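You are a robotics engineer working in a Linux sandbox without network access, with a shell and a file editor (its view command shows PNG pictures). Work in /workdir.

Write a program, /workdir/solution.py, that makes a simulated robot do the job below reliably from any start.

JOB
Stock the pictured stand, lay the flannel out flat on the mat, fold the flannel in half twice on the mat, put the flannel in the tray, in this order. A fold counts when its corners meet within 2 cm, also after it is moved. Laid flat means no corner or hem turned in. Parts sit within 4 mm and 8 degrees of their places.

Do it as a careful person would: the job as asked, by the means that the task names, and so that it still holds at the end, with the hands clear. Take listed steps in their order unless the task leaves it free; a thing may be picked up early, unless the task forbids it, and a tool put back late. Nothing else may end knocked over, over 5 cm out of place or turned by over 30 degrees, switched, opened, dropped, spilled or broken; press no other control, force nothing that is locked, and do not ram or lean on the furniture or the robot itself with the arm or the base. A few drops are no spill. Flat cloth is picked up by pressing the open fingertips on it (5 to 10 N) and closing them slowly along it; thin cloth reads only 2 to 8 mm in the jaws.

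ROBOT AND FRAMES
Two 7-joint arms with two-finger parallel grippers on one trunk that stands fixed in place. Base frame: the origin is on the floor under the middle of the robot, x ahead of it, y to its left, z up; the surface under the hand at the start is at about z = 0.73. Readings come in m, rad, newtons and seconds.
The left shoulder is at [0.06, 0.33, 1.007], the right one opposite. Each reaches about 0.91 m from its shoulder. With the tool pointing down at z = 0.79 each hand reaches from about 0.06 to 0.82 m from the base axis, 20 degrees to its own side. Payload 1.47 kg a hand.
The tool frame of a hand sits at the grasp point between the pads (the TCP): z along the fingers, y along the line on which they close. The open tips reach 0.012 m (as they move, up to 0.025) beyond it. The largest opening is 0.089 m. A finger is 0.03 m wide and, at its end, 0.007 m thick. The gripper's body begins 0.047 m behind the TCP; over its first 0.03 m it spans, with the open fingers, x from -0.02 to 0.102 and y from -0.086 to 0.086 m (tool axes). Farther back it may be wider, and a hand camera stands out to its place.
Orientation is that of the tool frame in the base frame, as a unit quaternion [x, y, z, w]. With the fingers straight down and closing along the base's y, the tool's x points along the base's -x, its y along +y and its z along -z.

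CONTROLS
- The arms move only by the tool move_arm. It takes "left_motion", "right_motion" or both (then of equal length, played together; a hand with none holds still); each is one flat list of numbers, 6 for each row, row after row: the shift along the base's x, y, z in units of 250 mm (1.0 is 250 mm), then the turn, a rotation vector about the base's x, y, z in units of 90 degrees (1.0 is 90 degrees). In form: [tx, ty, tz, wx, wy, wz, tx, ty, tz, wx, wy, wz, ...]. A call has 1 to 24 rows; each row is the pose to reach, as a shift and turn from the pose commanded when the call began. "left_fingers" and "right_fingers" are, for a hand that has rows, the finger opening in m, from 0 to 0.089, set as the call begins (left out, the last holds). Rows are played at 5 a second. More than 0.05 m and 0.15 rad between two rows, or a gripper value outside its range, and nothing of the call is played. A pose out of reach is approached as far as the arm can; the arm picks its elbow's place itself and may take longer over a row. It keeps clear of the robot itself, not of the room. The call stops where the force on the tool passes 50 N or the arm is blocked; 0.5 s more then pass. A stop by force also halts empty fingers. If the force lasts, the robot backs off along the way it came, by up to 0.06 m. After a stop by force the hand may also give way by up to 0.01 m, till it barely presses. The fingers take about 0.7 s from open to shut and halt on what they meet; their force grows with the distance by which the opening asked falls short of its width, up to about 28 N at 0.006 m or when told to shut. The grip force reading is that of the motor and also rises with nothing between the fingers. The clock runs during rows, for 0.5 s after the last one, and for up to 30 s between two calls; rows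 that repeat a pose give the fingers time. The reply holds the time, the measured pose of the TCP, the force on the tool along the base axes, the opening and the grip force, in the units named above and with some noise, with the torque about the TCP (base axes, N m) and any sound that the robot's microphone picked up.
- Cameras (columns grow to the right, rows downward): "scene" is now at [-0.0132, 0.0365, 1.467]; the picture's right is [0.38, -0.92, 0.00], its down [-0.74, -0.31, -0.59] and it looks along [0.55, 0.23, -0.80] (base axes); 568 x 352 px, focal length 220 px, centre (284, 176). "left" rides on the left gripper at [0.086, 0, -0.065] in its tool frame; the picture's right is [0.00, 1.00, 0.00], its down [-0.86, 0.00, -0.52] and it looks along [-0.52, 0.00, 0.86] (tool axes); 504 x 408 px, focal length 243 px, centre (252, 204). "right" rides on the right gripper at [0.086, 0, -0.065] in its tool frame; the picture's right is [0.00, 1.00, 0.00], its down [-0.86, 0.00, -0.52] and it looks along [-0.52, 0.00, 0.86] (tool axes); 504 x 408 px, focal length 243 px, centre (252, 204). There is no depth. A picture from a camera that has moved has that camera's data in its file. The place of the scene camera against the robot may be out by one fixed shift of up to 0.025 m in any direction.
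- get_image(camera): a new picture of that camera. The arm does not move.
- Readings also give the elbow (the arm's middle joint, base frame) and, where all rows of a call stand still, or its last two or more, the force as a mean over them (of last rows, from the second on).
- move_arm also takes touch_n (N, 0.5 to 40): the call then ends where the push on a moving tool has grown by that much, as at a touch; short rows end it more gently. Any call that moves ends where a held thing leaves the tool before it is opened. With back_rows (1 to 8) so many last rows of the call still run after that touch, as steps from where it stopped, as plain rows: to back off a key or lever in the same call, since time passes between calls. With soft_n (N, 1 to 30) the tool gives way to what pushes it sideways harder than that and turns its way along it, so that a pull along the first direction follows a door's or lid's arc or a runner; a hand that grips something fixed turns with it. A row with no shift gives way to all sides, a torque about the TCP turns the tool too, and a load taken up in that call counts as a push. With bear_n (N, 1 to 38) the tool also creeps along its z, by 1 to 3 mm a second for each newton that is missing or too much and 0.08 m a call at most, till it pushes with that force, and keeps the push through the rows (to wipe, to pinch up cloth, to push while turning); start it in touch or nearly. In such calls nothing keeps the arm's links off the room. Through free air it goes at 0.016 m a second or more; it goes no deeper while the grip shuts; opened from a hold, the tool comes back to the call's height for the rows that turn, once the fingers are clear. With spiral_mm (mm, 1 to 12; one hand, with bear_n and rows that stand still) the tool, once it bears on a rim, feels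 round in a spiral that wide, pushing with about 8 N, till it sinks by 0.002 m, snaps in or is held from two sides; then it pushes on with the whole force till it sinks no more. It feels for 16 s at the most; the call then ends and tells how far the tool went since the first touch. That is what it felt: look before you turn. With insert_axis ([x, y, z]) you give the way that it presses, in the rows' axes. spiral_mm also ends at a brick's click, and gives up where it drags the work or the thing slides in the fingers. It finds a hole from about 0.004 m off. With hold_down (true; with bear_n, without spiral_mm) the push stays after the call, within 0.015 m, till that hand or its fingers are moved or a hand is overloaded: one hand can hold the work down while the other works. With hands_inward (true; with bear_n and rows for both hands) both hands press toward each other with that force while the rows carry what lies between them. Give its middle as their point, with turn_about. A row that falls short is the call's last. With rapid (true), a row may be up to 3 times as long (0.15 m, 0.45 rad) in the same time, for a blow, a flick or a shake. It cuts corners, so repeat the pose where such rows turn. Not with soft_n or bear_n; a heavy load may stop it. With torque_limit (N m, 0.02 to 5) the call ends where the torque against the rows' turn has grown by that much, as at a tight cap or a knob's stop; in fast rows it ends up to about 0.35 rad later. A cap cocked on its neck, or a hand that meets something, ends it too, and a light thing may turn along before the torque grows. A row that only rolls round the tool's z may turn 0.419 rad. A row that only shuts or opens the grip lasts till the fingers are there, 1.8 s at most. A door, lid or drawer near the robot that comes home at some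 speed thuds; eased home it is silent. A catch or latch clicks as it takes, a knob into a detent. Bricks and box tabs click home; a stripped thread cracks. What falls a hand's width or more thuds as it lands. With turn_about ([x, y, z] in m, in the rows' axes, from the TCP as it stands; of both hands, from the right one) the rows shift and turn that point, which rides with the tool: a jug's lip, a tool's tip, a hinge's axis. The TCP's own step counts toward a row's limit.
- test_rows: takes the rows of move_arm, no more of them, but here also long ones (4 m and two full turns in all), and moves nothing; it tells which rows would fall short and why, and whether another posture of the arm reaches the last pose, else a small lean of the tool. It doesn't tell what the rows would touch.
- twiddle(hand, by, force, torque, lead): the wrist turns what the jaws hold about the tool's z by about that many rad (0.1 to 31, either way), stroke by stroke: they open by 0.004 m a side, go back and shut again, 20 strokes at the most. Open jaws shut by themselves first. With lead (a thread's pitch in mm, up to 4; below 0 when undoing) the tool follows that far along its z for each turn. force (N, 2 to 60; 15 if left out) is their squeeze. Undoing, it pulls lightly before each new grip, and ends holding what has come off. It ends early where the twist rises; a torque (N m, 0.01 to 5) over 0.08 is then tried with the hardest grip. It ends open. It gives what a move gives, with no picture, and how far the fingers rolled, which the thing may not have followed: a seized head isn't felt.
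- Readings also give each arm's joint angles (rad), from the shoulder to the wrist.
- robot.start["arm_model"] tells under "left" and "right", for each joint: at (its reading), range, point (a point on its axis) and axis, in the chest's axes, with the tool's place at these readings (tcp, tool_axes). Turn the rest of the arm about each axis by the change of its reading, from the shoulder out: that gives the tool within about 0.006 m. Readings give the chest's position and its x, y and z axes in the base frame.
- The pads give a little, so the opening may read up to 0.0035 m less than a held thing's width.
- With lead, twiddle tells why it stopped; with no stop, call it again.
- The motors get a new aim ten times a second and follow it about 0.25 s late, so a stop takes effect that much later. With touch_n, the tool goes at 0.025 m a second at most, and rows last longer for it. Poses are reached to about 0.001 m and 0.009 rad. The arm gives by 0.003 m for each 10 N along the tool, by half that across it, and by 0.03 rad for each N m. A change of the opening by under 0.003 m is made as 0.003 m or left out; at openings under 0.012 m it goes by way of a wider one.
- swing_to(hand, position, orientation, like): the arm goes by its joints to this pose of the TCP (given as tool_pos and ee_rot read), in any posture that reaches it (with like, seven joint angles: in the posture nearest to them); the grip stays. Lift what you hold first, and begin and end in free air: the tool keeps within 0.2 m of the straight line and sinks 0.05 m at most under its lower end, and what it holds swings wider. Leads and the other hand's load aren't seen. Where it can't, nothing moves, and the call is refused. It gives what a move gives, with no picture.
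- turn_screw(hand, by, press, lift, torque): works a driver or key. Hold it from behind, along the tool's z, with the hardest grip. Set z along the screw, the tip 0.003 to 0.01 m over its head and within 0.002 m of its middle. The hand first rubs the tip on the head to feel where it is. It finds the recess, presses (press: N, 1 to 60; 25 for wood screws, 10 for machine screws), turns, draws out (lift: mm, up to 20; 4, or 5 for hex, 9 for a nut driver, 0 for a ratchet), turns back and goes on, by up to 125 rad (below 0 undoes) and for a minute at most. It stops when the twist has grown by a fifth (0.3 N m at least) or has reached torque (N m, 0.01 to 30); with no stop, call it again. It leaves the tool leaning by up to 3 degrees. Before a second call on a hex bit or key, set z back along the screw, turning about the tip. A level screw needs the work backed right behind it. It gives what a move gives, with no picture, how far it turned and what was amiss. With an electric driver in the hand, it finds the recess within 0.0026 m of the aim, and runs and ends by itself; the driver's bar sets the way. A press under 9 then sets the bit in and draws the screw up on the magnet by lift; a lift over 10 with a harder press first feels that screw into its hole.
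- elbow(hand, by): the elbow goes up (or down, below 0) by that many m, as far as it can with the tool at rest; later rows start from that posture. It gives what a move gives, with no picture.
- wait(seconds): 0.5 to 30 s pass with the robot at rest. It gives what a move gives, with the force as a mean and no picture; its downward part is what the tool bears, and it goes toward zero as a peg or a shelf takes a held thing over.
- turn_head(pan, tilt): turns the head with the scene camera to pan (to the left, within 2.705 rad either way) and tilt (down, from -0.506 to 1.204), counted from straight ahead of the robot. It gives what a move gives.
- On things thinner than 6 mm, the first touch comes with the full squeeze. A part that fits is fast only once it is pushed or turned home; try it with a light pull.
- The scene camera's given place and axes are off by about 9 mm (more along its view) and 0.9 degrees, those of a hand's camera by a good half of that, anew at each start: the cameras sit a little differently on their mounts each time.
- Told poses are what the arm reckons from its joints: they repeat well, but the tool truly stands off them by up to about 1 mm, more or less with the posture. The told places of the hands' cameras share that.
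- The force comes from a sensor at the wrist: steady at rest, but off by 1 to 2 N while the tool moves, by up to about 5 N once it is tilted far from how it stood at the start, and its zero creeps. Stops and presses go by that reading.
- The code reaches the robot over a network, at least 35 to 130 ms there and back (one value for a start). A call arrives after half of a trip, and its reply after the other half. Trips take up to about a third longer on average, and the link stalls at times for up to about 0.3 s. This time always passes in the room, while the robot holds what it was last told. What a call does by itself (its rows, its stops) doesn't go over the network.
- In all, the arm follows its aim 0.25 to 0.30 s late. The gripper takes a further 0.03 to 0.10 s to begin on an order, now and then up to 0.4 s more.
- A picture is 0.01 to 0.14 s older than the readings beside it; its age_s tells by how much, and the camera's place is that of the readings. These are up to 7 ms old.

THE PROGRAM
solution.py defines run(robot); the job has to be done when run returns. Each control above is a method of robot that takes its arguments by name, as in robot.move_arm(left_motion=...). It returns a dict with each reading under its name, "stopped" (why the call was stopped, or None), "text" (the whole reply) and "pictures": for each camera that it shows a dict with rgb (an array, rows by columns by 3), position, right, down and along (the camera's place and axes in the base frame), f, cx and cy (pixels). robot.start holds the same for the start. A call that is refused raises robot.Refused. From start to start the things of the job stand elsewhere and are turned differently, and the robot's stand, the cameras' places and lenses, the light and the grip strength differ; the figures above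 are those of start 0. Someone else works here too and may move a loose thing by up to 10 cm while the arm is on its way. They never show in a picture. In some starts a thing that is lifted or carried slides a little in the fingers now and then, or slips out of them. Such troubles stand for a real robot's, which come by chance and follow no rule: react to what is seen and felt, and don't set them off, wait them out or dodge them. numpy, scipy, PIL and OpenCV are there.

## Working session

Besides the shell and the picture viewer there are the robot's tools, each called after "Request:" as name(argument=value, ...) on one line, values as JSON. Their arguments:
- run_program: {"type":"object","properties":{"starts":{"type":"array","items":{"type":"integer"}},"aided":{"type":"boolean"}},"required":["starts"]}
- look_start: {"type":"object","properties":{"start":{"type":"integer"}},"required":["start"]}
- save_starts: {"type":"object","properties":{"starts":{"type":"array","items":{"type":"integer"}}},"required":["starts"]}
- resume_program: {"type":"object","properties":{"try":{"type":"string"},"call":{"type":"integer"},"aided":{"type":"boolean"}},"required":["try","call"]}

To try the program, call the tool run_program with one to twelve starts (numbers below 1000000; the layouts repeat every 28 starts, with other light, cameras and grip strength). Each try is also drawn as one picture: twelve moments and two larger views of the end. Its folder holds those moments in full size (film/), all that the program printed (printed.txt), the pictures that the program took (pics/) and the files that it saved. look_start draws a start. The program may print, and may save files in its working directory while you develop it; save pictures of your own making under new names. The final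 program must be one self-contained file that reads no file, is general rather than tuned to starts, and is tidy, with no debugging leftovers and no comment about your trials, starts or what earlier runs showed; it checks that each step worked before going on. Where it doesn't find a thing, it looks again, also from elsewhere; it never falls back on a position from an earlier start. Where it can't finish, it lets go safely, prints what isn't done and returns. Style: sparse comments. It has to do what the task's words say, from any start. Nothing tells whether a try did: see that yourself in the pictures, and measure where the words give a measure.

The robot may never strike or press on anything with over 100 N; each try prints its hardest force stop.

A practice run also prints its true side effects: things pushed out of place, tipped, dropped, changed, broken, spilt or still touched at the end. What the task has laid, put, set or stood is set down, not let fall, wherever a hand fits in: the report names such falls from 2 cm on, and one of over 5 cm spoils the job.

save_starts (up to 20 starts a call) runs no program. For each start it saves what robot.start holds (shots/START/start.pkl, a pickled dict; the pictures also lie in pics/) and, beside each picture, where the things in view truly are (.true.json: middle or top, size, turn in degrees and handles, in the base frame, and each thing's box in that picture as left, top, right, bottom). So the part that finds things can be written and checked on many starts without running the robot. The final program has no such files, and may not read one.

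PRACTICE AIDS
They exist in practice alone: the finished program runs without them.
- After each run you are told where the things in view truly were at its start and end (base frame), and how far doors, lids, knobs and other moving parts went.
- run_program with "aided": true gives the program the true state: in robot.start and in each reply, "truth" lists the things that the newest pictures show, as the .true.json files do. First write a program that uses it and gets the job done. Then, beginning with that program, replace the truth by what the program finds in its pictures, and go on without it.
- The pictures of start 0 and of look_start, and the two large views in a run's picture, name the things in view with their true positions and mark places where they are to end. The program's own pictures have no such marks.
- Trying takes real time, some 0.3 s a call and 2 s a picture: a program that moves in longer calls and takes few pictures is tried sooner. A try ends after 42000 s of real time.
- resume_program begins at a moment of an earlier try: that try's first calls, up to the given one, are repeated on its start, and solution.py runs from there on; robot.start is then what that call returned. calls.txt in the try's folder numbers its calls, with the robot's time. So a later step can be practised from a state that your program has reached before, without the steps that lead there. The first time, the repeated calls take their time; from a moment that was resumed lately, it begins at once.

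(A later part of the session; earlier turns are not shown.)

```bash
cd /workdir; for r in 290 291 299; do echo == $r; tail -n +14 runs/045_start$r/log.txt | cut -c1-260 | tail -22; done
```

```text
== 290
leaflet 0.7642347 [[ -3.2 -20.6  -0.5] t0.0/0 y-0.9] [0.8408 0.1484 0.8625] -0.11999999999999955
outline 0.309 uneven 234.2 [0.2025 0.2423] open 0.3 top 0.796  own 439,368,16 483,309,1 604,194,1 647,417,1
spot [-0.0141  0.0048] Spot(middle=array([0.4864, 0.2989]), way=array([-1.,  0.]), run_up=0.08)
choose 6.34 None
draw left [0.491  0.2425] [0.3304 0.1369] c1[-8, 67, 1]
near left [28.3784 -0.5395] c1[-36, 67, 1]
  shut [0.004]
shut open 0.3 top 0.793  own 432,335,6 495,293,1 607,189,1 650,417,1 [] []
pinch True ['left'] [0.004]
The flannel is not folded and in the tray: can't multiply sequence by non-int of type 'numpy.bool'.
Traceback (most recent call last):
  File "solution.py", line 2106, in run
    worker.run()
    ~~~~~~~~~~^^
  File "solution.py", line 2082, in run
    self.let_go()
    ~~~~~~~~~~~^^
  File "solution.py", line 1800, in let_go
    path = [(min(up, 0.3) - 0.02, up)] * (up > 0.08) + [(0, self.bench.support(end) - TABLE + 0.012)]
           ~~~~~~~~~~~~~~~~~~~~~~~~~~~~^~~~~~~~~~~~~
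TypeError: can't multiply sequence by non-int of type 'numpy.bool'

== 291
outline 0.191 uneven 270.9 [0.1828 0.1813] open 0.19 top 0.814  own 417,348,15 468,295,1 631,266,1 558,435,5
spot [-0.0234  0.0191] Spot(middle=array([0.4274, 0.3146]), way=array([-1.,  0.]), run_up=np.float64(0.06434936613496402))
choose 5.74 None
draw left [0.4241 0.3404] [0.2808 0.2472] c0[-7, 8, 15]
near left [0.8381 7.9216] c0[-8, 0, 15]
  aloft left 0.9
  shut [0.0045]
shut open 0.18 top 0.803  own 414,307,10 465,303,4 630,266,1 563,436,3 [] []
pinch True ['left'] [0.0045]
The flannel is not folded and in the tray: can't multiply sequence by non-int of type 'numpy.bool'.
Traceback (most recent call last):
  File "solution.py", line 2106, in run
    worker.run()
    ~~~~~~~~~~^^
  File "solution.py", line 2082, in run
    self.let_go()
    ~~~~~~~~~~~^^
  File "solution.py", line 1800, in let_go
    path = [(min(up, 0.3) - 0.02, up)] * (up > 0.08) + [(0, self.bench.support(end) - TABLE + 0.012)]
           ~~~~~~~~~~~~~~~~~~~~~~~~~~~~^~~~~~~~~~~~~
TypeError: can't multiply sequence by non-int of type 'numpy.bool'

== 299
outline 0.207 uneven 265.7 [0.1726 0.2224] open 0.2 top 0.82  own 410,323,5 451,264,1 589,185,1 602,365,1
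spot [-0.0234  0.0382] Spot(middle=array([0.4264, 0.3328]), way=array([-1.,  0.]), run_up=0.08)
choose 6.05 None
draw left [0.4135 0.3182] [0.2798 0.2921] c0[-4, 5, 5]
near left [ 4.0612 -0.8664] c0[-8, 6, 5]
  aloft left -0.3
  shut [0.0023]
shut open 0.2 top 0.82  own 419,346,13 451,264,1 588,185,1 602,365,1 [] []
pinch True ['left'] [0.0023]
The flannel is not folded and in the tray: can't multiply sequence by non-int of type 'numpy.bool'.
Traceback (most recent call last):
  File "solution.py", line 2106, in run
    worker.run()
    ~~~~~~~~~~^^
  File "solution.py", line 2082, in run
    self.let_go()
    ~~~~~~~~~~~^^
  File "solution.py", line 1800, in let_go
    path = [(min(up, 0.3) - 0.02, up)] * (up > 0.08) + [(0, self.bench.support(end) - TABLE + 0.012)]
           ~~~~~~~~~~~~~~~~~~~~~~~~~~~~^~~~~~~~~~~~~
TypeError: can't multiply sequence by non-int of type 'numpy.bool'
```

```bash
cd /workdir; for r in 293 307; do echo == $r; grep -n -A14 "STEP lay the flannel out flat -> 1" runs/045_start$r/log.txt | cut -c1-240 | head -60; done
```

```text
== 293
114:STEP lay the flannel out flat -> 1 t=522
115-plan 0.45 Spot(middle=array([0.4268, 0.1577]), way=array([0., 1.]), run_up=0.11) [(array([0.628 , 0.2009]), np.float64(-6.3)), (array([0.2908, 0.205 ]), np.float64(-0.01))]
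116-!! 339 ['raise_elbow', 'hover'] ['right hand out of reach, approached as far as the arm can: row 1']
117-elbow right 0.10795707542531909 [0.0972, -0.1249, 1.219] [1.497, 0.613, -0.422, 1.698, 0.307, 0.904, -2.182]
118-outline 1.004 uneven 2.4 [0.3381 0.3394] open 0.98 top 0.743  own 626,34,1 299,40,13 294,372,11 622,367,12
119-STEP fold the flannel once -> 1 t=542
120-plan 1.05 Spot(middle=array([0.4268, 0.1577]), way=array([0., 1.]), run_up=0.11) [(array([0.6266, 0.2013]), np.float64(-6.3)), (array([0.2918, 0.2055]), np.float64(-0.01))]
121-!! 354 ['raise_elbow', 'hover'] ['right hand out of reach, approached as far as the arm can: row 1']
122-elbow right 0.05478298864905781 [0.1179, -0.1339, 1.2239] [1.344, 0.583, -0.237, 1.707, 0.171, 0.876, -2.096]
123-outline 1.005 uneven 3.2 [0.3388 0.3397] open 0.98 top 0.743  own 626,34,1 299,40,13 294,372,11 622,367,12
124-STEP fold the flannel once -> 1 t=562
125-plan 1.65 Spot(middle=array([0.4268, 0.1577]), way=array([0., 1.]), run_up=0.11) [(array([0.6266, 0.2014]), np.float64(-6.3)), (array([0.2918, 0.2057]), np.float64(-0.01))]
126-outline 1.006 uneven 2.5 [0.3382 0.3396] open 0.98 top 0.743  own 626,34,1 299,40,13 294,372,11 622,367,12
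127-STEP fold the flannel once -> 0 t=580
128-stroke left 0.16 c2[3, -1, 11] -2.36 [-0.  0.]
--
133:STEP lay the flannel out flat -> 1 t=628
134-plan 12 Spot(middle=array([0.4268, 0.1577]), way=array([0., 1.]), run_up=0.11) None
135-outline 0.993 uneven 12.2 [0.3384 0.3371] open 0.98 top 0.743  own 651,62,1 329,67,13 322,399,10 649,397,12
136-STEP fold the flannel once -> 1 t=633
137-plan 12 Spot(middle=array([0.4268, 0.1577]), way=array([0., 1.]), run_up=0.11) None
138-outline 0.992 uneven 10.8 [0.3393 0.337 ] open 0.98 top 0.743  own 651,62,1 329,67,13 322,399,10 649,397,12
139-STEP fold the flannel once -> 1 t=638
140-plan 12 Spot(middle=array([0.4268, 0.1577]), way=array([0., 1.]), run_up=0.11) None
141-outline 0.992 uneven 10.8 [0.3385 0.3372] open 0.98 top 0.743  own 651,62,1 329,67,13 322,399,10 649,397,12
142-STEP fold the flannel once -> 0 t=643
143-stroke left 0.17 c2[3, -2, 10] -2.36 [-0.  0.]
144-stroke right 0.27 c1[11, 5, 13] -0.79 [ 0. -0.]
145-stroke left 5.52 c0[-4, 1, 1] -2.36 [ 0.7767 -0.216 ]
146-stroke left 0.34 c3[-7, -2, 12] -0.79 [0. 0.]
147-outline 1.003 uneven 8.8 [0.3402 0.3395] open 0.98 top 0.743  own 651,62,1 329,65,13 322,399,10 650,397,11
148:STEP lay the flannel out flat -> 1 t=680
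149-plan 12 Spot(middle=array([0.4268, 0.1577]), way=array([0., 1.]), run_up=0.11) None
150-outline 0.995 uneven 10.0 [0.3393 0.3383] open 0.98 top 0.743  own 651,62,1 329,65,13 322,399,10 650,397,11
151-STEP fold the flannel once -> 1 t=686
152-plan 12 Spot(middle=array([0.4268, 0.1577]), way=array([0., 1.]), run_up=0.11) None
153-outline 0.994 uneven 10.0 [0.3385 0.3374] open 0.98 top 0.743  own 651,62,1 329,65,13 322,399,10 650,397,11
154-STEP fold the flannel once -> 1 t=690
155-plan 12 Spot(middle=array([0.4268, 0.1577]), way=array([0., 1.]), run_up=0.11) None
156-outline 0.995 uneven 9.6 [0.3385 0.3374] open 0.98 top 0.743  own 651,62,1 329,65,13 322,399,10 650,397,11
157-STEP fold the flannel once -> 0 t=696
158-stroke left 0.17 c2[3, -2, 10] -2.36 [-0.  0.]
159-stroke right 0.27 c1[11, 3, 13] -0.78 [ 0. -0.]
160-stroke left 5.57 c0[-4, 1, 1] -2.36 [ 0.7764 -0.2172]
161-stroke left 0.34 c3[-6, -3, 11] -0.79 [0. 0.]
162-outline 0.915 uneven 28.5 [0.339  0.3346] open 0.93 top 0.757  own 651,97,4 352,99,13 352,431,9 671,421,13
--
185:STEP lay the flannel out flat -> 1 t=855
186-plan 0.51 Spot(middle=array([0.4268, 0.1577]), way=array([0., 1.]), run_up=0.11) [(array([0.638 , 0.1902]), np.float64(-6.32)), (array([0.3008, 0.2033]), np.float64(-0.04))]
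187-outline 1.011 uneven -0.3 [0.3393 0.3404] open 1.0 top 0.742  own 629,23,1 297,36,11 307,371,8 636,357,11
188-STEP fold the flannel once -> 1 t=874
189-plan 1.12 Spot(middle=array([0.4268, 0.1577]), way=array([0., 1.]), run_up=0.11) [(array([0.6373, 0.1908]), np.float64(-6.32)), (array([0.3013, 0.204 ]), np.float64(-0.04))]
190-outline 1.011 uneven -0.4 [0.3388 0.3399] open 1.0 top 0.742  own 629,23,1 297,36,11 307,371,8 636,357,11
191-STEP fold the flannel once -> 1 t=893
192-plan 1.71 Spot(middle=array([0.4268, 0.1577]), way=array([0., 1.]), run_up=0.11) [(array([0.637 , 0.1906]), np.float64(-6.32)), (array([0.301 , 0.2036]), np.float64(-0.04))]
193-outline 1.010 uneven -0.5 [0.3388 0.3396] open 1.0 top 0.742  own 629,23,1 297,36,11 307,371,8 636,357,11
194-STEP fold the flannel once -> 0 t=912
195-stroke left 0.17 c2[2, -1, 8] -2.39 [-0.  0.]
196-stroke right 0.25 c1[5, 3, 11] -0.83 [ 0. -0.]
197-stroke left 1.33 c0[-3, 2, 1] -2.39 [ 0.6965 -0.308 ]
== 307
167:STEP lay the flannel out flat -> 1 t=721
168-plan 1.08 Spot(middle=array([0.4222, 0.2451]), way=array([0., 1.]), run_up=0.11) [(array([0.596 , 0.2109]), np.float64(-6.36)), (array([0.2626, 0.2376]), np.float64(-0.08))]
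169-!! 473 ['raise_elbow', 'hover'] ['right hand out of reach, approached as far as the arm can: row 1']
170-elbow right 0.07849898936624267 [0.1141, -0.1219, 1.213] [1.361, 0.632, -0.188, 1.616, 0.143, 0.908, -1.941]
171-outline 1.007 uneven 7.4 [0.3402 0.3415] open 0.99 top 0.742  own 584,46,5 255,77,12 272,402,1 603,379,7
172-STEP fold the flannel once -> 1 t=741
173-plan 1.67 Spot(middle=array([0.4222, 0.2451]), way=array([0., 1.]), run_up=0.11) [(array([0.5955, 0.2108]), np.float64(-6.36)), (array([0.263 , 0.2372]), np.float64(-0.08))]
174-outline 1.007 uneven 6.3 [0.3404 0.3416] open 0.99 top 0.742  own 584,46,5 255,77,12 272,402,1 603,379,7
175-STEP fold the flannel once -> 1 t=759
176-plan 2.26 Spot(middle=array([0.4222, 0.2451]), way=array([0., 1.]), run_up=0.11) [(array([0.595 , 0.2114]), np.float64(-6.36)), (array([0.2637, 0.2368]), np.float64(-0.08))]
177-outline 1.007 uneven 5.5 [0.3402 0.3421] open 0.99 top 0.742  own 584,46,5 255,77,12 272,402,1 603,379,7
178-STEP fold the flannel once -> 0 t=778
179-stroke left 0.16 c2[1, -5, 1] -2.42 [-0.0659  0.0752]
180-stroke right 0.26 c1[7, 10, 12] -0.85 [ 0. -0.]
181-stroke left 0.35 c0[-5, 2, 5] -2.42 [ 0.066  -0.0752]
--
184:STEP lay the flannel out flat -> 1 t=824
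185-plan 2.87 Spot(middle=array([0.4222, 0.2451]), way=array([0., 1.]), run_up=0.11) [(array([0.5963, 0.211 ]), np.float64(-6.36)), (array([0.2628, 0.2369]), np.float64(-0.08))]
186-outline 1.008 uneven 5.2 [0.3406 0.3418] open 0.99 top 0.742  own 584,46,5 255,77,12 272,402,1 603,379,7
187-STEP fold the flannel once -> 1 t=842
188-plan 3.47 Spot(middle=array([0.4222, 0.2451]), way=array([0., 1.]), run_up=0.11) [(array([0.5953, 0.2111]), np.float64(-6.36)), (array([0.2632, 0.2371]), np.float64(-0.08))]
189-outline 1.008 uneven 7.1 [0.3404 0.341 ] open 0.99 top 0.742  own 584,46,5 255,77,12 272,402,1 603,379,7
190-STEP fold the flannel once -> 1 t=860
191-plan 4.06 Spot(middle=array([0.4222, 0.2451]), way=array([0., 1.]), run_up=0.11) [(array([0.5949, 0.2115]), np.float64(-6.36)), (array([0.2637, 0.2368]), np.float64(-0.08))]
192-outline 1.007 uneven 7.7 [0.3398 0.3417] open 0.99 top 0.742  own 584,46,5 255,77,12 272,402,1 603,379,7
193-STEP fold the flannel once -> 0 t=878
194-stroke left 0.16 c2[1, -5, 1] -2.42 [-0.066   0.0752]
195-stroke right 0.26 c1[7, 9, 12] -0.85 [ 0. -0.]
196-stroke left 0.35 c0[-5, 2, 5] -2.42 [ 0.0658 -0.0753]
197-stroke left 0.31 c3[-9, -4, 7] -0.86 [0. 0.]
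198-outline 1.016 uneven 4.6 [0.3411 0.3428] open 0.99 top 0.742  own 584,46,5 255,77,12 272,403,1 603,379,7
199:STEP lay the flannel out flat -> 1 t=924
200-plan 4.67 Spot(middle=array([0.4222, 0.2451]), way=array([0., 1.]), run_up=0.11) [(array([0.5963, 0.2114]), np.float64(-6.36)), (array([0.2629, 0.237 ]), np.float64(-0.08))]
201-!! 604 ['raise_elbow', 'hover'] ['right hand out of reach, approached as far as the arm can: row 1']
202-elbow right 0.052018473145818485 [0.1142, -0.1218, 1.2128] [1.367, 0.63, -0.195, 1.62, 0.152, 0.906, -1.953]
203-outline 1.008 uneven 6.0 [0.3401 0.3416] open 0.99 top 0.742  own 584,46,5 255,77,12 272,403,1 603,379,7
204-STEP fold the flannel once -> 1 t=944
205-plan 5.27 Spot(middle=array([0.4222, 0.2451]), way=array([0., 1.]), run_up=0.11) [(array([0.5951, 0.2118]), np.float64(-6.36)), (array([0.2629, 0.2377]), np.float64(-0.08))]
206-outline 1.008 uneven 6.3 [0.3394 0.3419] open 0.99 top 0.742  own 584,46,5 255,77,12 272,403,1 603,379,7
207-STEP fold the flannel once -> 1 t=962
208-plan 5.88 Spot(middle=array([0.4222, 0.2451]), way=array([0., 1.]), run_up=0.11) [(array([0.5951, 0.2116]), np.float64(-6.36)), (array([0.2629, 0.2378]), np.float64(-0.08))]
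209-outline 1.008 uneven 6.9 [0.3396 0.3418] open 0.99 top 0.742  own 584,46,5 255,77,12 272,403,1 603,379,7
210-STEP fold the flannel once -> 0 t=980
211-stroke left 0.16 c2[1, -3, 1] -2.42 [-0.066   0.0751]
212-stroke right 0.26 c1[7, 9, 12] -0.85 [ 0. -0.]
213-stroke left 0.35 c0[-5, 2, 5] -2.42 [ 0.0659 -0.0752]
```

```bash
cd /workdir; sed -n '325,345p' runs/045_start293/trace.txt | cut -c1-420; echo; sed -n '460,480p' runs/045_start307/trace.txt | cut -c1-420
```

```text
325 smooth<spread<run move_arm t=509.4 {} | r [0.5518, 0.0375, 0.7602] F[0.2, 0.1, 0.0] g0.0/22.2 J[1.3, 1.0, -0.9, 1.5, 0.8, 1.0, -0.6] 
326 smooth<spread<run move_arm t=512.8 {} | r [0.5928, -0.0106, 0.7977] F[-0.2, 0.0, -0.2] g0.0/22.6 J[1.2, 0.9, -0.9, 1.6, 0.9, 1.0, -0.7] 
327 can_play<travel<park test_rows  ['every row is in reach']
328 travel<park<run move_arm t=516.0 {} | r [0.33, -0.1698, 0.9494] F[-0.59, -0.32, 0.18] g0.0/22.6 J[2.7, 0.8, -2.3, 2.5, 0.6, 1.3, -1.5] 
329 can_play<travel<view_of test_rows  ['every row is in reach']
330 travel<view_of<run move_arm t=519.9 {'left_fingers': 0.089} | l [0.4222, 0.1475, 1.0707] F[-0.57, -0.81, 0.22] g0.0888/0.1 J[0.4, -0.2, 0.2, 1.9, -0.1, 1.5, 2.1] 
331 view_of<run get_image left 
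332 can_play<travel<view_of test_rows  ['every row is in reach']
333 travel<view_of<run move_arm t=521.9 {'left_fingers': 0.089} | l [0.4603, 0.1811, 1.0912] F[-0.44, -0.69, -0.07] g0.0888/0.1 J[0.3, -0.1, 0.1, 1.8, -0.1, 1.5, 2.0] 
334 view_of<run get_image left 
335 can_play<travel<park test_rows  ['every row is in reach']
336 travel<park<take_both move_arm t=526.1 {} | l [0.3603, 0.5205, 0.9498] F[-0.56, -0.54, -0.23] g0.0888/0.0 J[0.1, -0.4, -0.6, 2.4, -0.3, 1.1, 1.0] 
337 can_play<travel<hover test_rows  ['every row is in reach']
338 travel<hover<take_both move_arm t=530.6 {'right_fingers': 0.036} | r [0.3033, 0.205, 0.8159] F[0.01, 0.39, -0.7] g0.036/0.0 J[1.8, 0.8, -0.8, 1.7, 0.6, 1.0, -2.4] 
339 raise_elbow<hover<take_both elbow t=531.8 {'hand': 'right', 'by': 0.1} | r [0.303, 0.2052, 0.8162] F[-0.1, -0.1, 0.1] g0.036/0.1 J[1.5, 0.6, -0.4, 1.7, 0.3, 0.9, -2.2] ['right hand out of reach, approached as far as the arm can: row 1']
340 can_play<travel<hover test_rows  ['left hand would fall short: row 17, 18, 19, 20, 21, 22 (row 17: the arm would meet the other arm; short by 0.003 m and 0.855 rad; another posture of the arm reaches the last pose)']
341 travel<hover<take_both move_arm t=532.7 {} | l [0.3603, 0.5204, 0.9499] F[-0.57, -0.69, -0.18] g0.0888/0.1 J[0.1, -0.4, -0.6, 2.4, -0.3, 1.1, 1.0] 
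342 can_play<travel<park test_rows  ['every row is in reach']
343 travel<park<run move_arm t=536.8 {} | r [0.3296, -0.1698, 0.9502] F[0.07, -0.09, -0.03] g0.036/0.1 J[1.2, -0.6, -0.6, 2.6, -0.4, 1.2, -0.7] 
344 can_play<travel<view_of test_rows  ['every row is in reach']
345 travel<view_of<run move_arm t=540.1 {'left_fingers': 0.089} | l [0.4593, 0.171, 1.0001] F[-0.46, -1.19, -0.03] g0.0888/0.0 J[0.4, -0.1, 0.1, 2.0, -0.2, 1.3, 2.1] 

460 can_play<travel<smooth test_rows  ['every row is in reach']
461 travel<smooth<spread move_arm t=709.8 {'right_fingers': 0.0} | r [0.2923, 0.105, 0.7955] F[-0.07, 0.5, 0.13] g0.0/22.7 J[1.7, 0.4, -0.7, 2.1, 0.4, 0.7, -1.5] 
462 smooth<spread<run move_arm t=711.1 {} | r [0.2881, 0.1013, 0.7611] F[-0.3, 0.0, 0.5] g0.0/22.5 J[1.7, 0.5, -0.6, 2.2, 0.5, 0.6, -1.5] 
463 smooth<spread<run move_arm t=714.5 {} | r [0.2404, 0.0611, 0.7947] F[-0.3, 0.5, 0.1] g0.0/22.3 J[1.9, 0.2, -0.7, 2.4, 0.3, 0.6, -1.4] 
464 can_play<travel<park test_rows  ['every row is in reach']
465 travel<park<run move_arm t=717.4 {} | r [0.3301, -0.17, 0.9506] F[0.06, -0.27, 0.26] g0.0/22.9 J[1.4, -0.7, -0.7, 2.6, -0.5, 1.2, -0.6] 
466 can_play<travel<view_of test_rows  ['every row is in reach']
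467 travel<view_of<run move_arm t=721.1 {'left_fingers': 0.089} | l [0.4291, 0.2019, 1.0707] F[0.69, 0.02, 0.14] g0.0887/0.1 J[0.2, -0.2, 0.2, 2.0, -0.1, 1.5, 2.0] 
468 view_of<run get_image left 
469 can_play<travel<park test_rows  ['every row is in reach']
470 travel<park<take_both move_arm t=725.1 {} | l [0.3604, 0.521, 0.9507] F[0.23, 0.63, 0.12] g0.0887/0.1 J[-0.0, -0.4, -0.5, 2.4, -0.2, 1.1, 1.0] 
471 can_play<travel<hover test_rows  ['every row is in reach']
472 travel<hover<take_both move_arm t=729.4 {'right_fingers': 0.036} | r [0.275, 0.2364, 0.8151] F[0.0, 0.27, -0.27] g0.036/0.1 J[1.7, 0.7, -0.6, 1.6, 0.5, 1.0, -2.1] 
473 raise_elbow<hover<take_both elbow t=730.7 {'hand': 'right', 'by': 0.1} | r [0.2744, 0.2367, 0.8152] F[-0.3, -0.2, 0.3] g0.036/0.1 J[1.4, 0.6, -0.2, 1.6, 0.1, 0.9, -1.9] ['right hand out of reach, approached as far as the arm can: row 1']
474 can_play<travel<hover test_rows  ['left hand would fall short: row 17, 18, 19, 20, 21, 22 (row 17: the arm would meet the other arm; short by 0.002 m and 0.768 rad; another posture of the arm reaches the last pose)']
475 travel<hover<take_both move_arm t=731.5 {} | l [0.3605, 0.521, 0.9507] F[0.47, 0.11, 0.03] g0.0887/0.0 J[-0.0, -0.4, -0.5, 2.4, -0.2, 1.1, 1.0] 
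476 can_play<travel<park test_rows  ['every row is in reach']
477 travel<park<run move_arm t=735.5 {} | r [0.3296, -0.1702, 0.9501] F[-0.27, -0.15, 0.21] g0.036/0.1 J[1.0, -0.6, -0.4, 2.6, -0.3, 1.1, -0.8] 
478 can_play<travel<view_of test_rows  ['every row is in reach']
479 travel<view_of<run move_arm t=738.8 {'left_fingers': 0.089} | l [0.4296, 0.1947, 1.0004] F[0.68, -0.18, 0.07] g0.0887/0.0 J[0.2, -0.2, 0.2, 2.2, -0.1, 1.3, 2.0] 
480 view_of<run get_image left 
```

```bash
cd /workdir; head -60 runs/045_start283/log.txt | cut -c1-260; cat src/30_stand.py
```

```text
leaflet 0.76 [[ 3.8 10.4 -0.5] t0.0/0 y0.1]
mat 0.70 [[-0.1  0.7 -0. ] t0.0/0 y-0.1]
board 0.64 [[ 0.3  0.4 -0. ] t0.0/0 y-0.6]
tray 0.64 [[-1.9  0.3 -0. ] t0.0/0 y0.7]
stand 0.96 [[-0.4  0.2 -1.3] t0.0/0 y0.4]
tin 0.72 [[0.5 1.5 0.8] t0.0/0]
lid 0.69 [[1.7 0.4 2.2] t13.7/0]
block 0.79 [[ 0.6  0.1 -0.1] t0.0/0 y-0.4]
rouge 0.83 [[1.2 0.9 0.5] t0.0/0 y1.0] 
wall 0.6014332785477994 {'left': array([ 0.0058, -0.0031,  0.0046, -0.0031, -0.0017, -0.0023]), 'right': array([-0.0009, -0.0024, -0.0024, -0.0027, -0.    ,  0.0105])}
inspect stand 0.9301212133643604 [[-0.2 -0.3 -1.1] t0.0/0 y0.5]
moving stand [-0.0344  0.0222  0.0011] 0.39999999999999947
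last look 0.8597031317581908 [ 0.3668 -0.146  -0.4468] [[ 0.2 -0.4 -1.6] t0.3/0 y0.5]
gripped 0.0801 [-0.3  -0.13  0.13]
inspect stand 0.9279481316095038 [[ 0.8  0.3 -1.1] t0.0/0 y-0.2]
inspect tin 0.7728783565233168 [[ 0.4  0.5 -1. ] t0.0/0]
grasp tin True [0.4294 0.4725 0.778 ] -2.094396868280306 [-0. -0.] 0.052 0.4959305574218831
last look 0.8359440812218747 [0.2161 0.3686 0.1493] [[ 0.6  0.9 -0.9] t0.7/0]
gripped 0.0516 [-0.19 -0.09  0.07]
inspect stand 0.9370656258816675 [[ 1.   0.4 -1.2] t0.0/0 y-0.2]
inspect tin 0.4236710772757265 [[1.4 0.5 6.5] t0.0/180]
inspect tin 0.4767912778982981 [[0.4 0.2 0.1] t3.0/180]
inspect tin 0.4583729816052886 [[ 1.2 -0.1  8.5] t0.0/180]
inspect tin 0.46415679754503664 [[ 0.8 -0.8  8.5] t0.0/180]
inspect tin 0.36238261023514323 [[-193.4  110.8   10.9] t0.0/180]
inspect tin 0.453635232310447 [[ 1.5 -0.   9. ] t0.0/180]
The stand is not fully stocked: the tin was not found.
Traceback (most recent call last):
  File "solution.py", line 2106, in run
    worker.run()
    ~~~~~~~~~~^^
  File "solution.py", line 2197, in _stocked
    _stock(self); print('STOCKED t=%.0f' % self.rig.now['t'])
    ~~~~~~^^^^^^
  File "solution.py", line 1292, in run
    self.stock(shape)
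    ~~~~~~~~~~^^^^^^^
  File "solution.py", line 1268, in stock
    thing, views = self.inspect(shape)
                   ~~~~~~~~~~~~^^^^^^^
  File "solution.py", line 992, in inspect
    raise Trouble(f"the {shape.name} was not found")
<run_path>.Trouble: the tin was not found

tray 0.6066219531061381 [[-2.  -0.1 -0. ] t0.0/0 y0.8]
tray again 0.8324684984222649 [ 0.0025  0.0004 -0.    ] goal [ 0.     -0.0105  0.    ] 0.04999999999999982
tray grip 0.0027 [ 0.04 -0.13  0.33]
tray slid 0.0027 [-0.09  1.67  2.67] [0.0006 0.0002 0.0004]
tray 0.6455661827047581 [[-27.2   0.9   0. ] t0.0/0 y2.3]
leaflet 0.55844307 [[  53.8 -129.6   -0.5] t0.0/0 y0.1] [ 0.7458 -0.0116  0.8625] -0.11999999999999955
pushes [(array([0.6352, 0.1327, 0.785 ]), -6.003185307179587, array([ 0.1986, -0.0239])), (array([ 0.6056, -0.1256,  0.785 ]), -0.1200000000000001, array([ 0.1986, -0.0239]))]
pushed None [-1.4  0.7  2.3] [0.1 0.1 0.2]
leaflet 0.6558123 [[ 71.1 -85.7  -0.5] t0.0/0 y-0.2] [0.8461 0.0163 0.8625] -0.08999999999999952
outline 0.207 uneven 265.8 [0.2004 0.1882] open 0.21 top 0.819  own 339,211,5 400,179,1 556,175,1 454,346,1
spot [0.     0.0048] Spot(middle=array([0.4499, 0.2005]), way=array([-1.,  0.]), run_up=0.08)
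choose 2.11 [('right', array([0.3384, 0.2083]), np.float64(-2.84), np.False_, 'c0[1, 3, 5]'), ('left', array([0.4676, 0.3575]), np.float64(-2.22), np.True_, 'c3[-14, -11, 1]')]
near right [ 0.6014 -4.1963] c0[0, 7, 5]
  shut [0.0024]
shut open 0.2 top 0.819  own 343,206,10 400,179,1 557,175,1 454,346,1 [] []
pinch True ['right'] [0.0024]
# ---------------------------------------------------------------- stocking the stand

Grasp = namedtuple("Grasp", "pose width cost")
SURE = 0.6
LID_RISE = 0.005


def grasps(thing):
    """Ways of taking a thing by two opposite sides."""
    axes, size = thing.rot.as_matrix().T, thing.shape.size
    upper = np.argmax(np.abs(axes[:, 2]))
    top = axes[upper] * np.sign(axes[upper, 2])
    if thing.shape.form != "disc":
        sides = [(sign * axes[k], size[k]) for k in range(3) for sign in (-1, 1) if k != upper and size[k] < OPEN]
    elif upper == 2:
        sides = [(thing.rot.apply(vec(heading(a), 0)), size[0]) for a in np.arange(24) * PI / 12]
    else:
        top = unit(UP - axes[2] * axes[2, 2])
        sides = [(sign * np.cross(top, axes[2]), size[0]) for sign in (-1, 1)]
    pitches = (0, -0.2, 0.2, -0.4, 0.4) + ((-0.7, 0.7, -0.95, 0.95) if upper != 2 else ())
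    depths = [depth for depth in (0.024, 0.02, 0.016, 0.012, 0.0085, 0.006, 0.003) if 0.1 * size[upper] < depth < size[upper]]
    sides = [(across, width, 0.6 * abs(across[2])) for across, width in sides] + [
        (unit(across * [1, 1, 0]), width, 1 + 5 * abs(across[2])) for across, width in sides if 0.05 < abs(across[2]) < 0.35]
    for (across, width, cost), pitch, depth in itertools.product(sides, pitches, depths):
        along = Rot.from_rotvec(across * pitch).apply(-unit(top - across * (top @ across)))
        p = thing.p + top * (size[upper] / 2 - depth) - along * tip_reach(width)
        pose = Pose.of(p, Rot.from_matrix(np.column_stack([np.cross(across, along), across, along])), azimuth("left", p) - PI)
        yield Grasp(pose, width, cost + 2 * abs(pitch) + 1.2 * np.log(depths[0] / depth))


def gripped(thing, pose):
    """A thing in the tool's frame, once the pads have squared it up."""
    held = thing.inside(pose)
    axes = held.rot.as_matrix().T
    across = axes[np.argmax(np.abs(axes[:, 1]))]
    if thing.shape.form == "disc":
        across = unit([0, 1, 0] - axes[2] * axes[2, 1])
    return Thing(thing.shape, held.p * [1, 0, 1], Rot.from_rotvec(np.cross(across, [0, np.sign(across[1]), 0])) * held.rot)


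def twins(thing):
    """The turns in which a thing takes up the same room."""
    count = 24 if thing.shape.form == "disc" else {STAND: 1, BLOCK: 2, ROUGE: 4}[thing.shape]
    flips = [Rot.identity()] + ([Rot.from_rotvec([PI, 0, 0])] if thing.shape is ROUGE else [])
    return [Thing(thing.shape, thing.p, thing.rot * turned(2 * PI * k / count) * flip) for k in range(count) for flip in flips]


def carrying(held, target):
    """The tool pose that brings a held thing to a target."""
    rot = target.rot * held.rot.inv()
    p = target.p - rot.apply(held.p)
    return Pose.of(p, rot, azimuth("left", p) - PI)


def slant_between(a, b):
    return np.arccos(min(1.0, abs(a.axis @ b.axis) if a.shape is ROUGE else a.axis @ b.axis))


class Stocker:
    """Puts the parts into the stand with the left hand."""

    def __init__(self, bench):
        self.bench, self.rig, self.seated = bench, bench.rig, {}
        self.held, self.width, self.shunned = None, 0.0, []

    # ---- seeing

    def note_stand(self, stand):
        self.bench.note(stand)
        for part in self.seated.values():
            self.bench.note(part.carried_by(stand))

    def seat(self, shape):
        """Where a part belongs."""
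        if shape is LID:
            tin = self.bench[TIN]
            return Thing(LID, tin.point(UP * ((TIN.size[2] - LID.size[2]) / 2 + LID_RISE)), self.bench[STAND].rot)
        z = STAND.size[2] / 2 - POCKET_DEPTH + shape.size[2] / 2
        return Thing(shape, (POCKET_X[shape.name], 0, z), Rot.identity()).carried_by(self.bench[STAND])

    def close_views(self, place, height):
        yaw = self.rig.aim["left"].yaw
        turn = 1.1 if yaw - azimuth("left", place) < -2.6 else -1.1
        return [self.bench.view_of("left", place, height, yaw + extra, 0.4) for extra in (0, turn)]

    def search(self, shape, views, middle, size):
        if shape is STAND:
            return find_stand(views, middle, size)
        views = [view.without(self.bench[other] for other in self.seated if other is not shape) for view in views]
        found, before = find_part(shape, views, middle, size), self.bench[shape].p
        in_shadow = [fit_part(shape, views, before, lean) for lean in (0.28, 0.45) if found.score < 0.75]
        return best_of([found] + [thing for thing in in_shadow if thing.score > SURE and norm(thing.p - before) < 0.008])

    def inspect(self, shape):
        """Finds a thing afresh from close by; where it is gone, looks for it from higher up and from other sides."""
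        bench, place = self.bench, self.bench[shape].p
        for attempt in range(6):
            views = self.close_views(place, 0.25 if shape is STAND else 0.2)
            thing = self.search(shape, views, place, 0.34)
            dbg("inspect", shape.name, thing.score, against_truth(thing))
            if thing.score > SURE and norm((thing.p - place)[:2]) < 0.045:
                self.note_stand(thing) if shape is STAND else bench.note(thing)
                return thing, views
            if thing.score <= SURE:
                spots = [place[:2]] + [bench[BOARD].p[:2] + [x, y - 0.1 * (attempt // 2)] for x, y in ((0.1, 0), (-0.08, 0))]
                views = [bench.view_of("left", spot, 0.34, -0.5 - k - attempt % 3, 0.2) for k, spot in enumerate(spots)]
                thing = self.search(shape, views, bench[BOARD].p - [0, 0.1 * (attempt // 2), 0], 0.7)
            place = thing.p if thing.score > 0.3 else place
        raise Trouble(f"the {shape.name} was not found")

    def in_hand(self, view):
        """Measures how the held thing sits in the fingers; False if it is not seen there."""
        pose, view = self.rig.pose("left"), view.masked(view.blank())
        tool = np.kron(np.eye(2), pose.rot.as_matrix())
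        trust = tool @ np.diag([2e5, 2e5, 2e5, 3e4, 50, 3e4]) @ tool.T
        best = fit(self.held.carried_by(pose), [view], (5, 4, 3, 2, 2, 1.5), trust)
        if best.score < 0.75:
            slides = [Thing(self.held.shape, self.held.p + [x, 0, z], Rot.from_rotvec([0, pitch, 0]) * self.held.rot)
                      for x, z, pitch in grid((-0.005, 0, 0.005), (0, 0.005, 0.01), (-0.3, -0.15, 0, 0.15, 0.3))]
            other = best_of(fit(slide.carried_by(pose), [view], (8, 6, 4, 3, 2, 1.5), trust) for slide in slides)
            best = other if other.score > best.score + 0.05 else best
        dbg("in hand", best.shape.name, best.score, (best.inside(pose).p - self.held.p) * 1000, against_truth(best))
        if best.score > 0.45:
            self.held = best.inside(pose)
        return best.score > 0.45

    def check_stand(self, view):
        """Measures the stand again; False if it is no longer about there."""
        load = [self.held.carried_by(self.rig.pose("left"))] if self.held else []
        view = view.without(load + [self.bench[shape] for shape in self.seated])
        stand = fit(self.bench[STAND], [view], (8, 6, 4, 3, 2, 2, 1.5), np.diag([1e3, 1e3, 1e6, 1e5, 1e5, 10]))
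        dbg("check stand", stand.score, (stand.p - self.bench[STAND].p) * 1000, against_truth(stand))
        if stand.score > SURE:
            self.note_stand(stand)
        return stand.score > SURE

    def sits(self, shape, views):
        """Whether the pictures show the top of a part where it belongs."""
        seat, others = self.seat(shape), [self.bench[other] for other in self.seated if other is not shape]
        top = Shape(shape.name, shape.form, shape.size, 0, shape.edges[shape.edges[:, 2] > (-1 if shape is LID else 0)])
        nearer = [view.without(thing for thing in others if thing.shape is not TIN and norm(thing.p - view.eye) < norm(seat.p - view.eye)) for view in views]
        seen = fit(Thing(top, seat.p, seat.rot), nearer, (5, 4, 3, 2, 1.5), np.diag([1e5, 1e5, 1e6, 3e3, 3e3, 100]))
        dbg("sits", shape.name, seen.score, (seen.p - seat.p) * 1000, np.degrees(slant_between(seen, seat)), against_truth(seat))
        return seen.score > 0.5 and norm(seen.p - seat.p) < 0.004 and slant_between(seen, seat) < 0.12

    # ---- planning

    def strain(self, pose, width, shape, play):
        """How awkward a pose with the fingers round a thing is; None if the hand does not fit or reach there."""
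        skip = [shape] + ([TIN] if shape is LID and norm(pose.p - self.bench[TIN].p) < 0.05 else [])
        gap = min(OPEN, width + play)
        if not within_reach("left", pose) or self.bench.hand_room(pose, gap, width, skip=skip) < 0:
            return None
        room = self.bench.hand_room(pose, gap, width, skip=skip + [BOARD, STAND], floor=0)
        failed = sum(norm(pose.p - other.p) < 0.02 and (pose.rot * other.rot.inv()).magnitude() < 0.35 for other in self.shunned)
        return 2 * failed + (1 - rises(room, 0, 0.015)) + (1 - rises(wrist_slack("left", pose), 0.3, 0.8)) + 2 * (1 - rises(reach_slack("left", pose), 0, 0.04))

    def placing(self, held, width, targets, start, most_lean):
        """The easiest pose that sets a held thing on one of the targets, with its cost and that target."""
        options = [(carrying(held, target), target) for target in targets]
        options = sorted(((0.25 * abs(pose.yaw - start.yaw) + 2 * norm(pose.lean), pose, target) for pose, target in options
                          if norm(pose.lean) < most_lean), key=lambda option: option[0])
        best = (np.inf, None, None)
        for cost, pose, target in options:
            if cost > best[0]:
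                break
            strain = self.strain(pose, width, held.shape, 0.01)
            if strain is not None and cost + strain < best[0]:
                best = (cost + strain, pose, target)
        return best

    def plan(self, thing, targets, most_lean):
        """The easiest grasp that also allows setting the thing on one of the targets."""
        yaw, best = self.rig.aim["left"].yaw, (np.inf, None)
        ranked = sorted((grasp._replace(cost=grasp.cost + 0.08 * abs(grasp.pose.yaw - yaw)) for grasp in grasps(thing)), key=lambda grasp: grasp.cost)
        for grasp in ranked:
            if grasp.cost > best[0]:
                break
            strain = self.strain(grasp.pose, grasp.width, thing.shape, 0.014)
            if strain is not None and grasp.cost + strain < best[0]:
                cost = grasp.cost + strain + self.placing(gripped(thing, grasp.pose), grasp.width, targets, grasp.pose, most_lean)[0]
                best = min(best, (cost, grasp), key=lambda option: option[0])
        return best[1]

    def free_places(self, shape, near):
        """A part upright in all turns on the most open spot of the board."""
        board = self.bench[BOARD]
        spots = board.point(grid(np.arange(-0.12, 0.121, 0.01), np.arange(-0.06, 0.061, 0.01), [0.005 + shape.size[2] / 2]))
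        room = np.min([thing.distance(spots) for other, thing in self.bench.things.items() if other not in (shape, BOARD, MAT)], 0)
        spot = spots[np.argmax(np.minimum(room, 0.07) - 0.1 * norm(spots - near))]
        return [twin for yaw in ([0] if shape.form == "disc" else np.arange(4) * PI / 8) for twin in twins(Thing(shape, spot, turned(yaw)))]

    def firm_place(self, stand):
        """The nearest place off the mat where the board bears the stand under all its pockets; None if it had best stay."""
        bench, board, options = self.bench, self.bench[BOARD], []
        for x, y, turn in grid(np.arange(-0.13, 0.131, 0.01), np.arange(-0.07, 0.071, 0.01), np.arange(-1.6, 1.61, 0.2)):
            place = Thing(STAND, vec(board.point([x, y, 0])[:2], BOARD_TOP + STAND.size[2] / 2), turned(stand.yaw + turn))
            shift = norm((place.p - stand.p)[:2])
            options.append((shift + 0.06 * abs(turn) + 0.04 * (shift > 0.046 or abs(turn) > 0.5), place))
        best = (self.in_the_way(stand) - 0.04 if self.is_firm(stand) else np.inf, None)
        for cost, place in sorted(options, key=lambda option: option[0]):
            if cost > best[0]:
                break
            if self.is_firm(place, 0.004):
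                hull = place.hull()
                room = min(bench[shape].distance(hull).min() for shape in PARTS)
                cost += 3 * max(0, 0.035 - room) + self.in_the_way(place)
                if room > 0.008 and cost < best[0] and self.plan(stand, [place], 0.45):
                    best = (cost, place)
        return best[1]

    def in_the_way(self, stand):
        return 6 * max(0, self.bench[MAT].inset(stand.hull()).max() - 0.012)

    def is_firm(self, stand, margin=0.0):
        feet = stand.point([(-0.08, -0.015, 0), (-0.08, 0.015, 0), (0.08, -0.01, 0), (0.08, 0.01, 0)])
        borne = self.bench[BOARD].inset(feet).min() > margin or stand.p[2] < BOARD_TOP + 0.004
        return stand.tilt < 0.03 and borne and norm((feet - SHOULDER["left"])[:, :2]).max() < 0.67 - 2 * margin

    # ---- handling

    def holds(self):
        if self.held and self.rig.gap("left") < self.width - 0.007:
            self.bench.note(self.held.carried_by(self.rig.pose("left")))
            self.held = None
        return self.held is not None

    def take(self, thing, views, grasp):
        """Grips a thing, after a last look at it from just above."""
        rig, gap = self.rig, min(OPEN, grasp.width + 0.014)
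        if not self.bench.travel("left", grasp.pose.backed(0.045), fingers=min(OPEN, gap + 0.02)):
            self.shunned.append(grasp.pose)
            return False
        view = rig.look("left")
        seen = fit(thing, [view], (6, 4, 3, 2), np.diag([1e5, 1e5, 1e7, 1e3, 1e3, 10]))
        dbg("last look", seen.score, (seen.p - thing.p) * 1000, against_truth(seen))
        if seen.score < 0.5 or norm(seen.p - thing.p) > 0.004:
            return False
        thing, held = fit(thing, views + [view], (3, 2, 1.5), RESTING if thing.level else LOOSE), thing.inside(grasp.pose)
        pose = carrying(held, thing)
        rig.go("left", pose.backed(0.028), fingers=gap, rest=2)
        if not rig.go("left", pose, step=0.004, rest=2, touch_n=5) and norm(rig.pose("left").p - pose.p) > 0.003:
            self.shunned.append(grasp.pose)
            rig.go("left", grasp.pose.backed(0.045))
            return False
        rig.stay("left", 2, fingers=grasp.width + 0.004)
        rig.stay("left", 3, fingers=grasp.width - 0.012)
        dbg("gripped", rig.gap("left"), rig.force("left"))
        if abs(rig.gap("left") - grasp.width) > 0.007:
            rig.stay("left", 2, fingers=gap)
            rig.go("left", pose.backed(0.045))
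            return False
        self.held, self.width = gripped(thing, rig.pose("left")), rig.gap("left")
        rig.go("left", pose.moved(0.012 * UP), step=0.004, rest=2)
        return self.holds()

    def release(self):
        pose = self.rig.pose("left")
        thing = self.bench.note(self.held.carried_by(pose))
        self.rig.stay("left", 3, fingers=self.width + 0.011)
        self.held = None
        self.rig.go("left", pose.backed(0.03), pose.backed(0.03).moved(0.02 * UP), step=0.012, rest=2)
        return thing

    def lower(self, pose, past):
        """Lowers the held thing toward a pose till it is borne. Returns how far above the pose it stopped."""
        self.rig.go("left", pose.moved(-past * UP), step=max(0.0013, past / 40), rest=1, touch_n=3)
        return self.rig.pose("left").p[2] - pose.p[2]

    def set_down(self, targets):
        """Sets the held thing on one of the targets, or as it is where it is if none can be reached."""
        rig = self.rig
        if self.held.shape is not STAND:
            self.in_hand(rig.look("left"))
        pose = self.placing(self.held, self.width, targets, rig.aim["left"], 1.0)[1]
        if pose is None:
            load = self.held.carried_by(rig.aim["left"])
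            shift = vec((targets[0].p - load.p)[:2], BOARD_TOP - load.hull()[:, 2].min())
            pose = rig.aim["left"].moved(shift)
        arrived = self.bench.travel("left", pose.moved(0.012 * UP), self.held)
        if self.holds():
            self.lower(pose if arrived else rig.pose("left"), 0.015 if arrived else 0.15)
            self.release()

    def let_go(self):
        """Sets whatever the hand still holds on a free spot of the board."""
        if self.holds():
            self.set_down(self.free_places(self.held.shape, self.rig.pose("left").p))

    def aim_at(self, shape):
        return self.placing(self.held, self.width, twins(self.seat(shape)), self.rig.aim["left"], 0.5)[1]

    def hover(self, shape):
        """Holds the part beside its place and measures both in one picture. Returns whether both were seen."""
        bench, pose = self.bench, self.aim_at(shape)
        if pose is None:
            return False
        spots = [pose.moved(vec(ahead * heading(pose.yaw), up)) for ahead in (0.05, 0.025, 0) for up in np.arange(0.022, 0.07, 0.006)]
        for spot in spots:
            points = spot.point(np.vstack([hand_points(round(self.width, 3), 0), self.held.hull()]))
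            if within_reach("left", spot) and bench.room(points, [shape]) > 0.006:
                bench.travel("left", spot, self.held)
                break
        if not self.holds():
            return False
        view = self.rig.look("left")
        return self.in_hand(view) and self.check_stand(view)

    def line_up(self, shape, depth):
        """Brings the part just over its place, correcting for slides. Returns the pose that seats it."""
        for attempt in range(3):
            pose, before = self.aim_at(shape), self.held
            if pose is None:
                return None
            above = pose.moved(self.bench[STAND].axis * (depth + 0.004))
            if attempt == 0:
                self.bench.travel("left", above, self.held)
            if not (self.rig.settle("left", above) and self.holds() and self.in_hand(self.rig.look("left"))):
                return None
            if norm(self.held.p - before.p) < 0.001 and slant_between(self.held, before) < 0.03:
                self.held = before
                return pose
        return None

    def insert(self, shape):
        """Sinks the held part into its pocket, or the lid onto the tin, feeling for the way in if it meets the rim."""
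        rig, depth = self.rig, LID.size[2] - LID_RISE if shape is LID else POCKET_DEPTH
        pose = self.hover(shape) and self.line_up(shape, depth)
        if not pose:
            return False
        left = self.lower(pose, 0.004)
        dbg("lowered", shape.name, left, rig.force("left"))
        if left > 0.0035:
            rig.stay("left", 2, bear_n=10, spiral_mm=4, insert_axis=(-self.bench[STAND].axis).tolist())
            left = rig.pose("left").p[2] - pose.p[2]
            dbg("spiral", left, rig.sounds)
        if left > 0.0035:
            rig.go("left", rig.pose("left").moved(0.02 * UP), step=0.005, rest=2)
            return False
        if self.holds():
            self.release()
        self.seated[shape] = self.seat(shape).inside(self.bench[STAND])
        self.note_stand(self.bench[STAND])
        view = rig.look("left")
        if self.check_stand(view) and self.sits(shape, [view]) or self.sits(shape, self.inspect(STAND)[1]):
            return True
        del self.seated[shape]
        return False

    def press_lid(self):
        """Presses the middle of the lid with the shut fingertips till it snaps home."""
        rig = self.rig
        for attempt in range(3):
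            if "snap" in rig.sounds:
                return True
            if attempt and not self.sits(LID, self.inspect(STAND)[1]):
                return False
            top, yaw = self.bench[LID].point(UP * LID.size[2] / 2), rig.aim["left"].yaw
            poses = [Pose.by_point(top, yaw + turn, lean * unit((top - SHOULDER["left"])[:2])) for lean, turn in grid((0, 0.15, 0.3), (0, 1, -1, 2, -2))]
            pose = next((pose for pose in poses if self.strain(pose, 0.0, LID, 0.0) is not None), poses[0])
            if self.bench.travel("left", pose.moved(0.015 * UP), fingers=0):
                rig.go("left", pose.moved(-0.006 * UP), step=0.002, rest=1, touch_n=4)
                dbg("lid touch", rig.pose("left").p[2] - pose.p[2])
                for force in (15, 24, 29, 34, 38, 38):
                    if "snap" not in rig.sounds:
                        rig.stay("left", 5, bear_n=force, insert_axis=[0, 0, -1])
                        dbg("press", force, rig.pose("left").p[2] - pose.p[2], rig.force("left"), rig.sounds)
                rig.go("left", pose.moved(0.03 * UP), step=0.01, rest=2)
        return "snap" in rig.sounds or self.sits(LID, self.inspect(STAND)[1])

    def steady_stand(self):
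        """A stand that hangs over the board's edge would rock or be in the flannel's way, so it is set further onto the board."""
        for _ in range(4):
            stand, views = self.inspect(STAND)
            place = self.firm_place(stand)
            if place is None:
                return
            dbg("moving stand", place.p - stand.p, place.yaw - stand.yaw)
            if self.take(stand, views, self.plan(stand, [place], 0.45)):
                self.set_down([place])

    def stock(self, shape):
        for _ in range(6):
            self.bench.unwind("left")
            thing, views = self.inspect(shape)
            grasp = self.plan(thing, twins(self.seat(shape)), 0.45) if slant_between(thing, self.seat(shape)) < 0.7 else None
            straight_in = grasp is not None
            grasp = grasp or self.plan(thing, self.free_places(shape, thing.p), 1.0)
            if grasp is None:
                raise Trouble(f"there is no room to grip the {shape.name}")
            dbg("grasp", shape.name, straight_in, grasp.pose.p, grasp.pose.yaw, grasp.pose.lean, grasp.width, grasp.cost)
            if not self.take(thing, views, grasp):
                continue
            self.rig.sounds = ""
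            if straight_in and self.insert(shape):
                if shape is not LID or self.press_lid():
                    return
                del self.seated[LID]
            self.let_go()
            if straight_in:
                self.inspect(STAND)
        raise Trouble(f"the {shape.name} could not be put into its place")

    def run(self):
        self.steady_stand()
        for _ in range(3):
            for shape in PARTS:
                if shape not in self.seated:
                    self.stock(shape)
            views = self.inspect(STAND)[1]
            self.seated = {shape: part for shape, part in self.seated.items() if shape is TIN or self.sits(shape, views)}
            if len(self.seated) == len(PARTS):
                return
        raise Trouble("the parts do not stay in their places")
```

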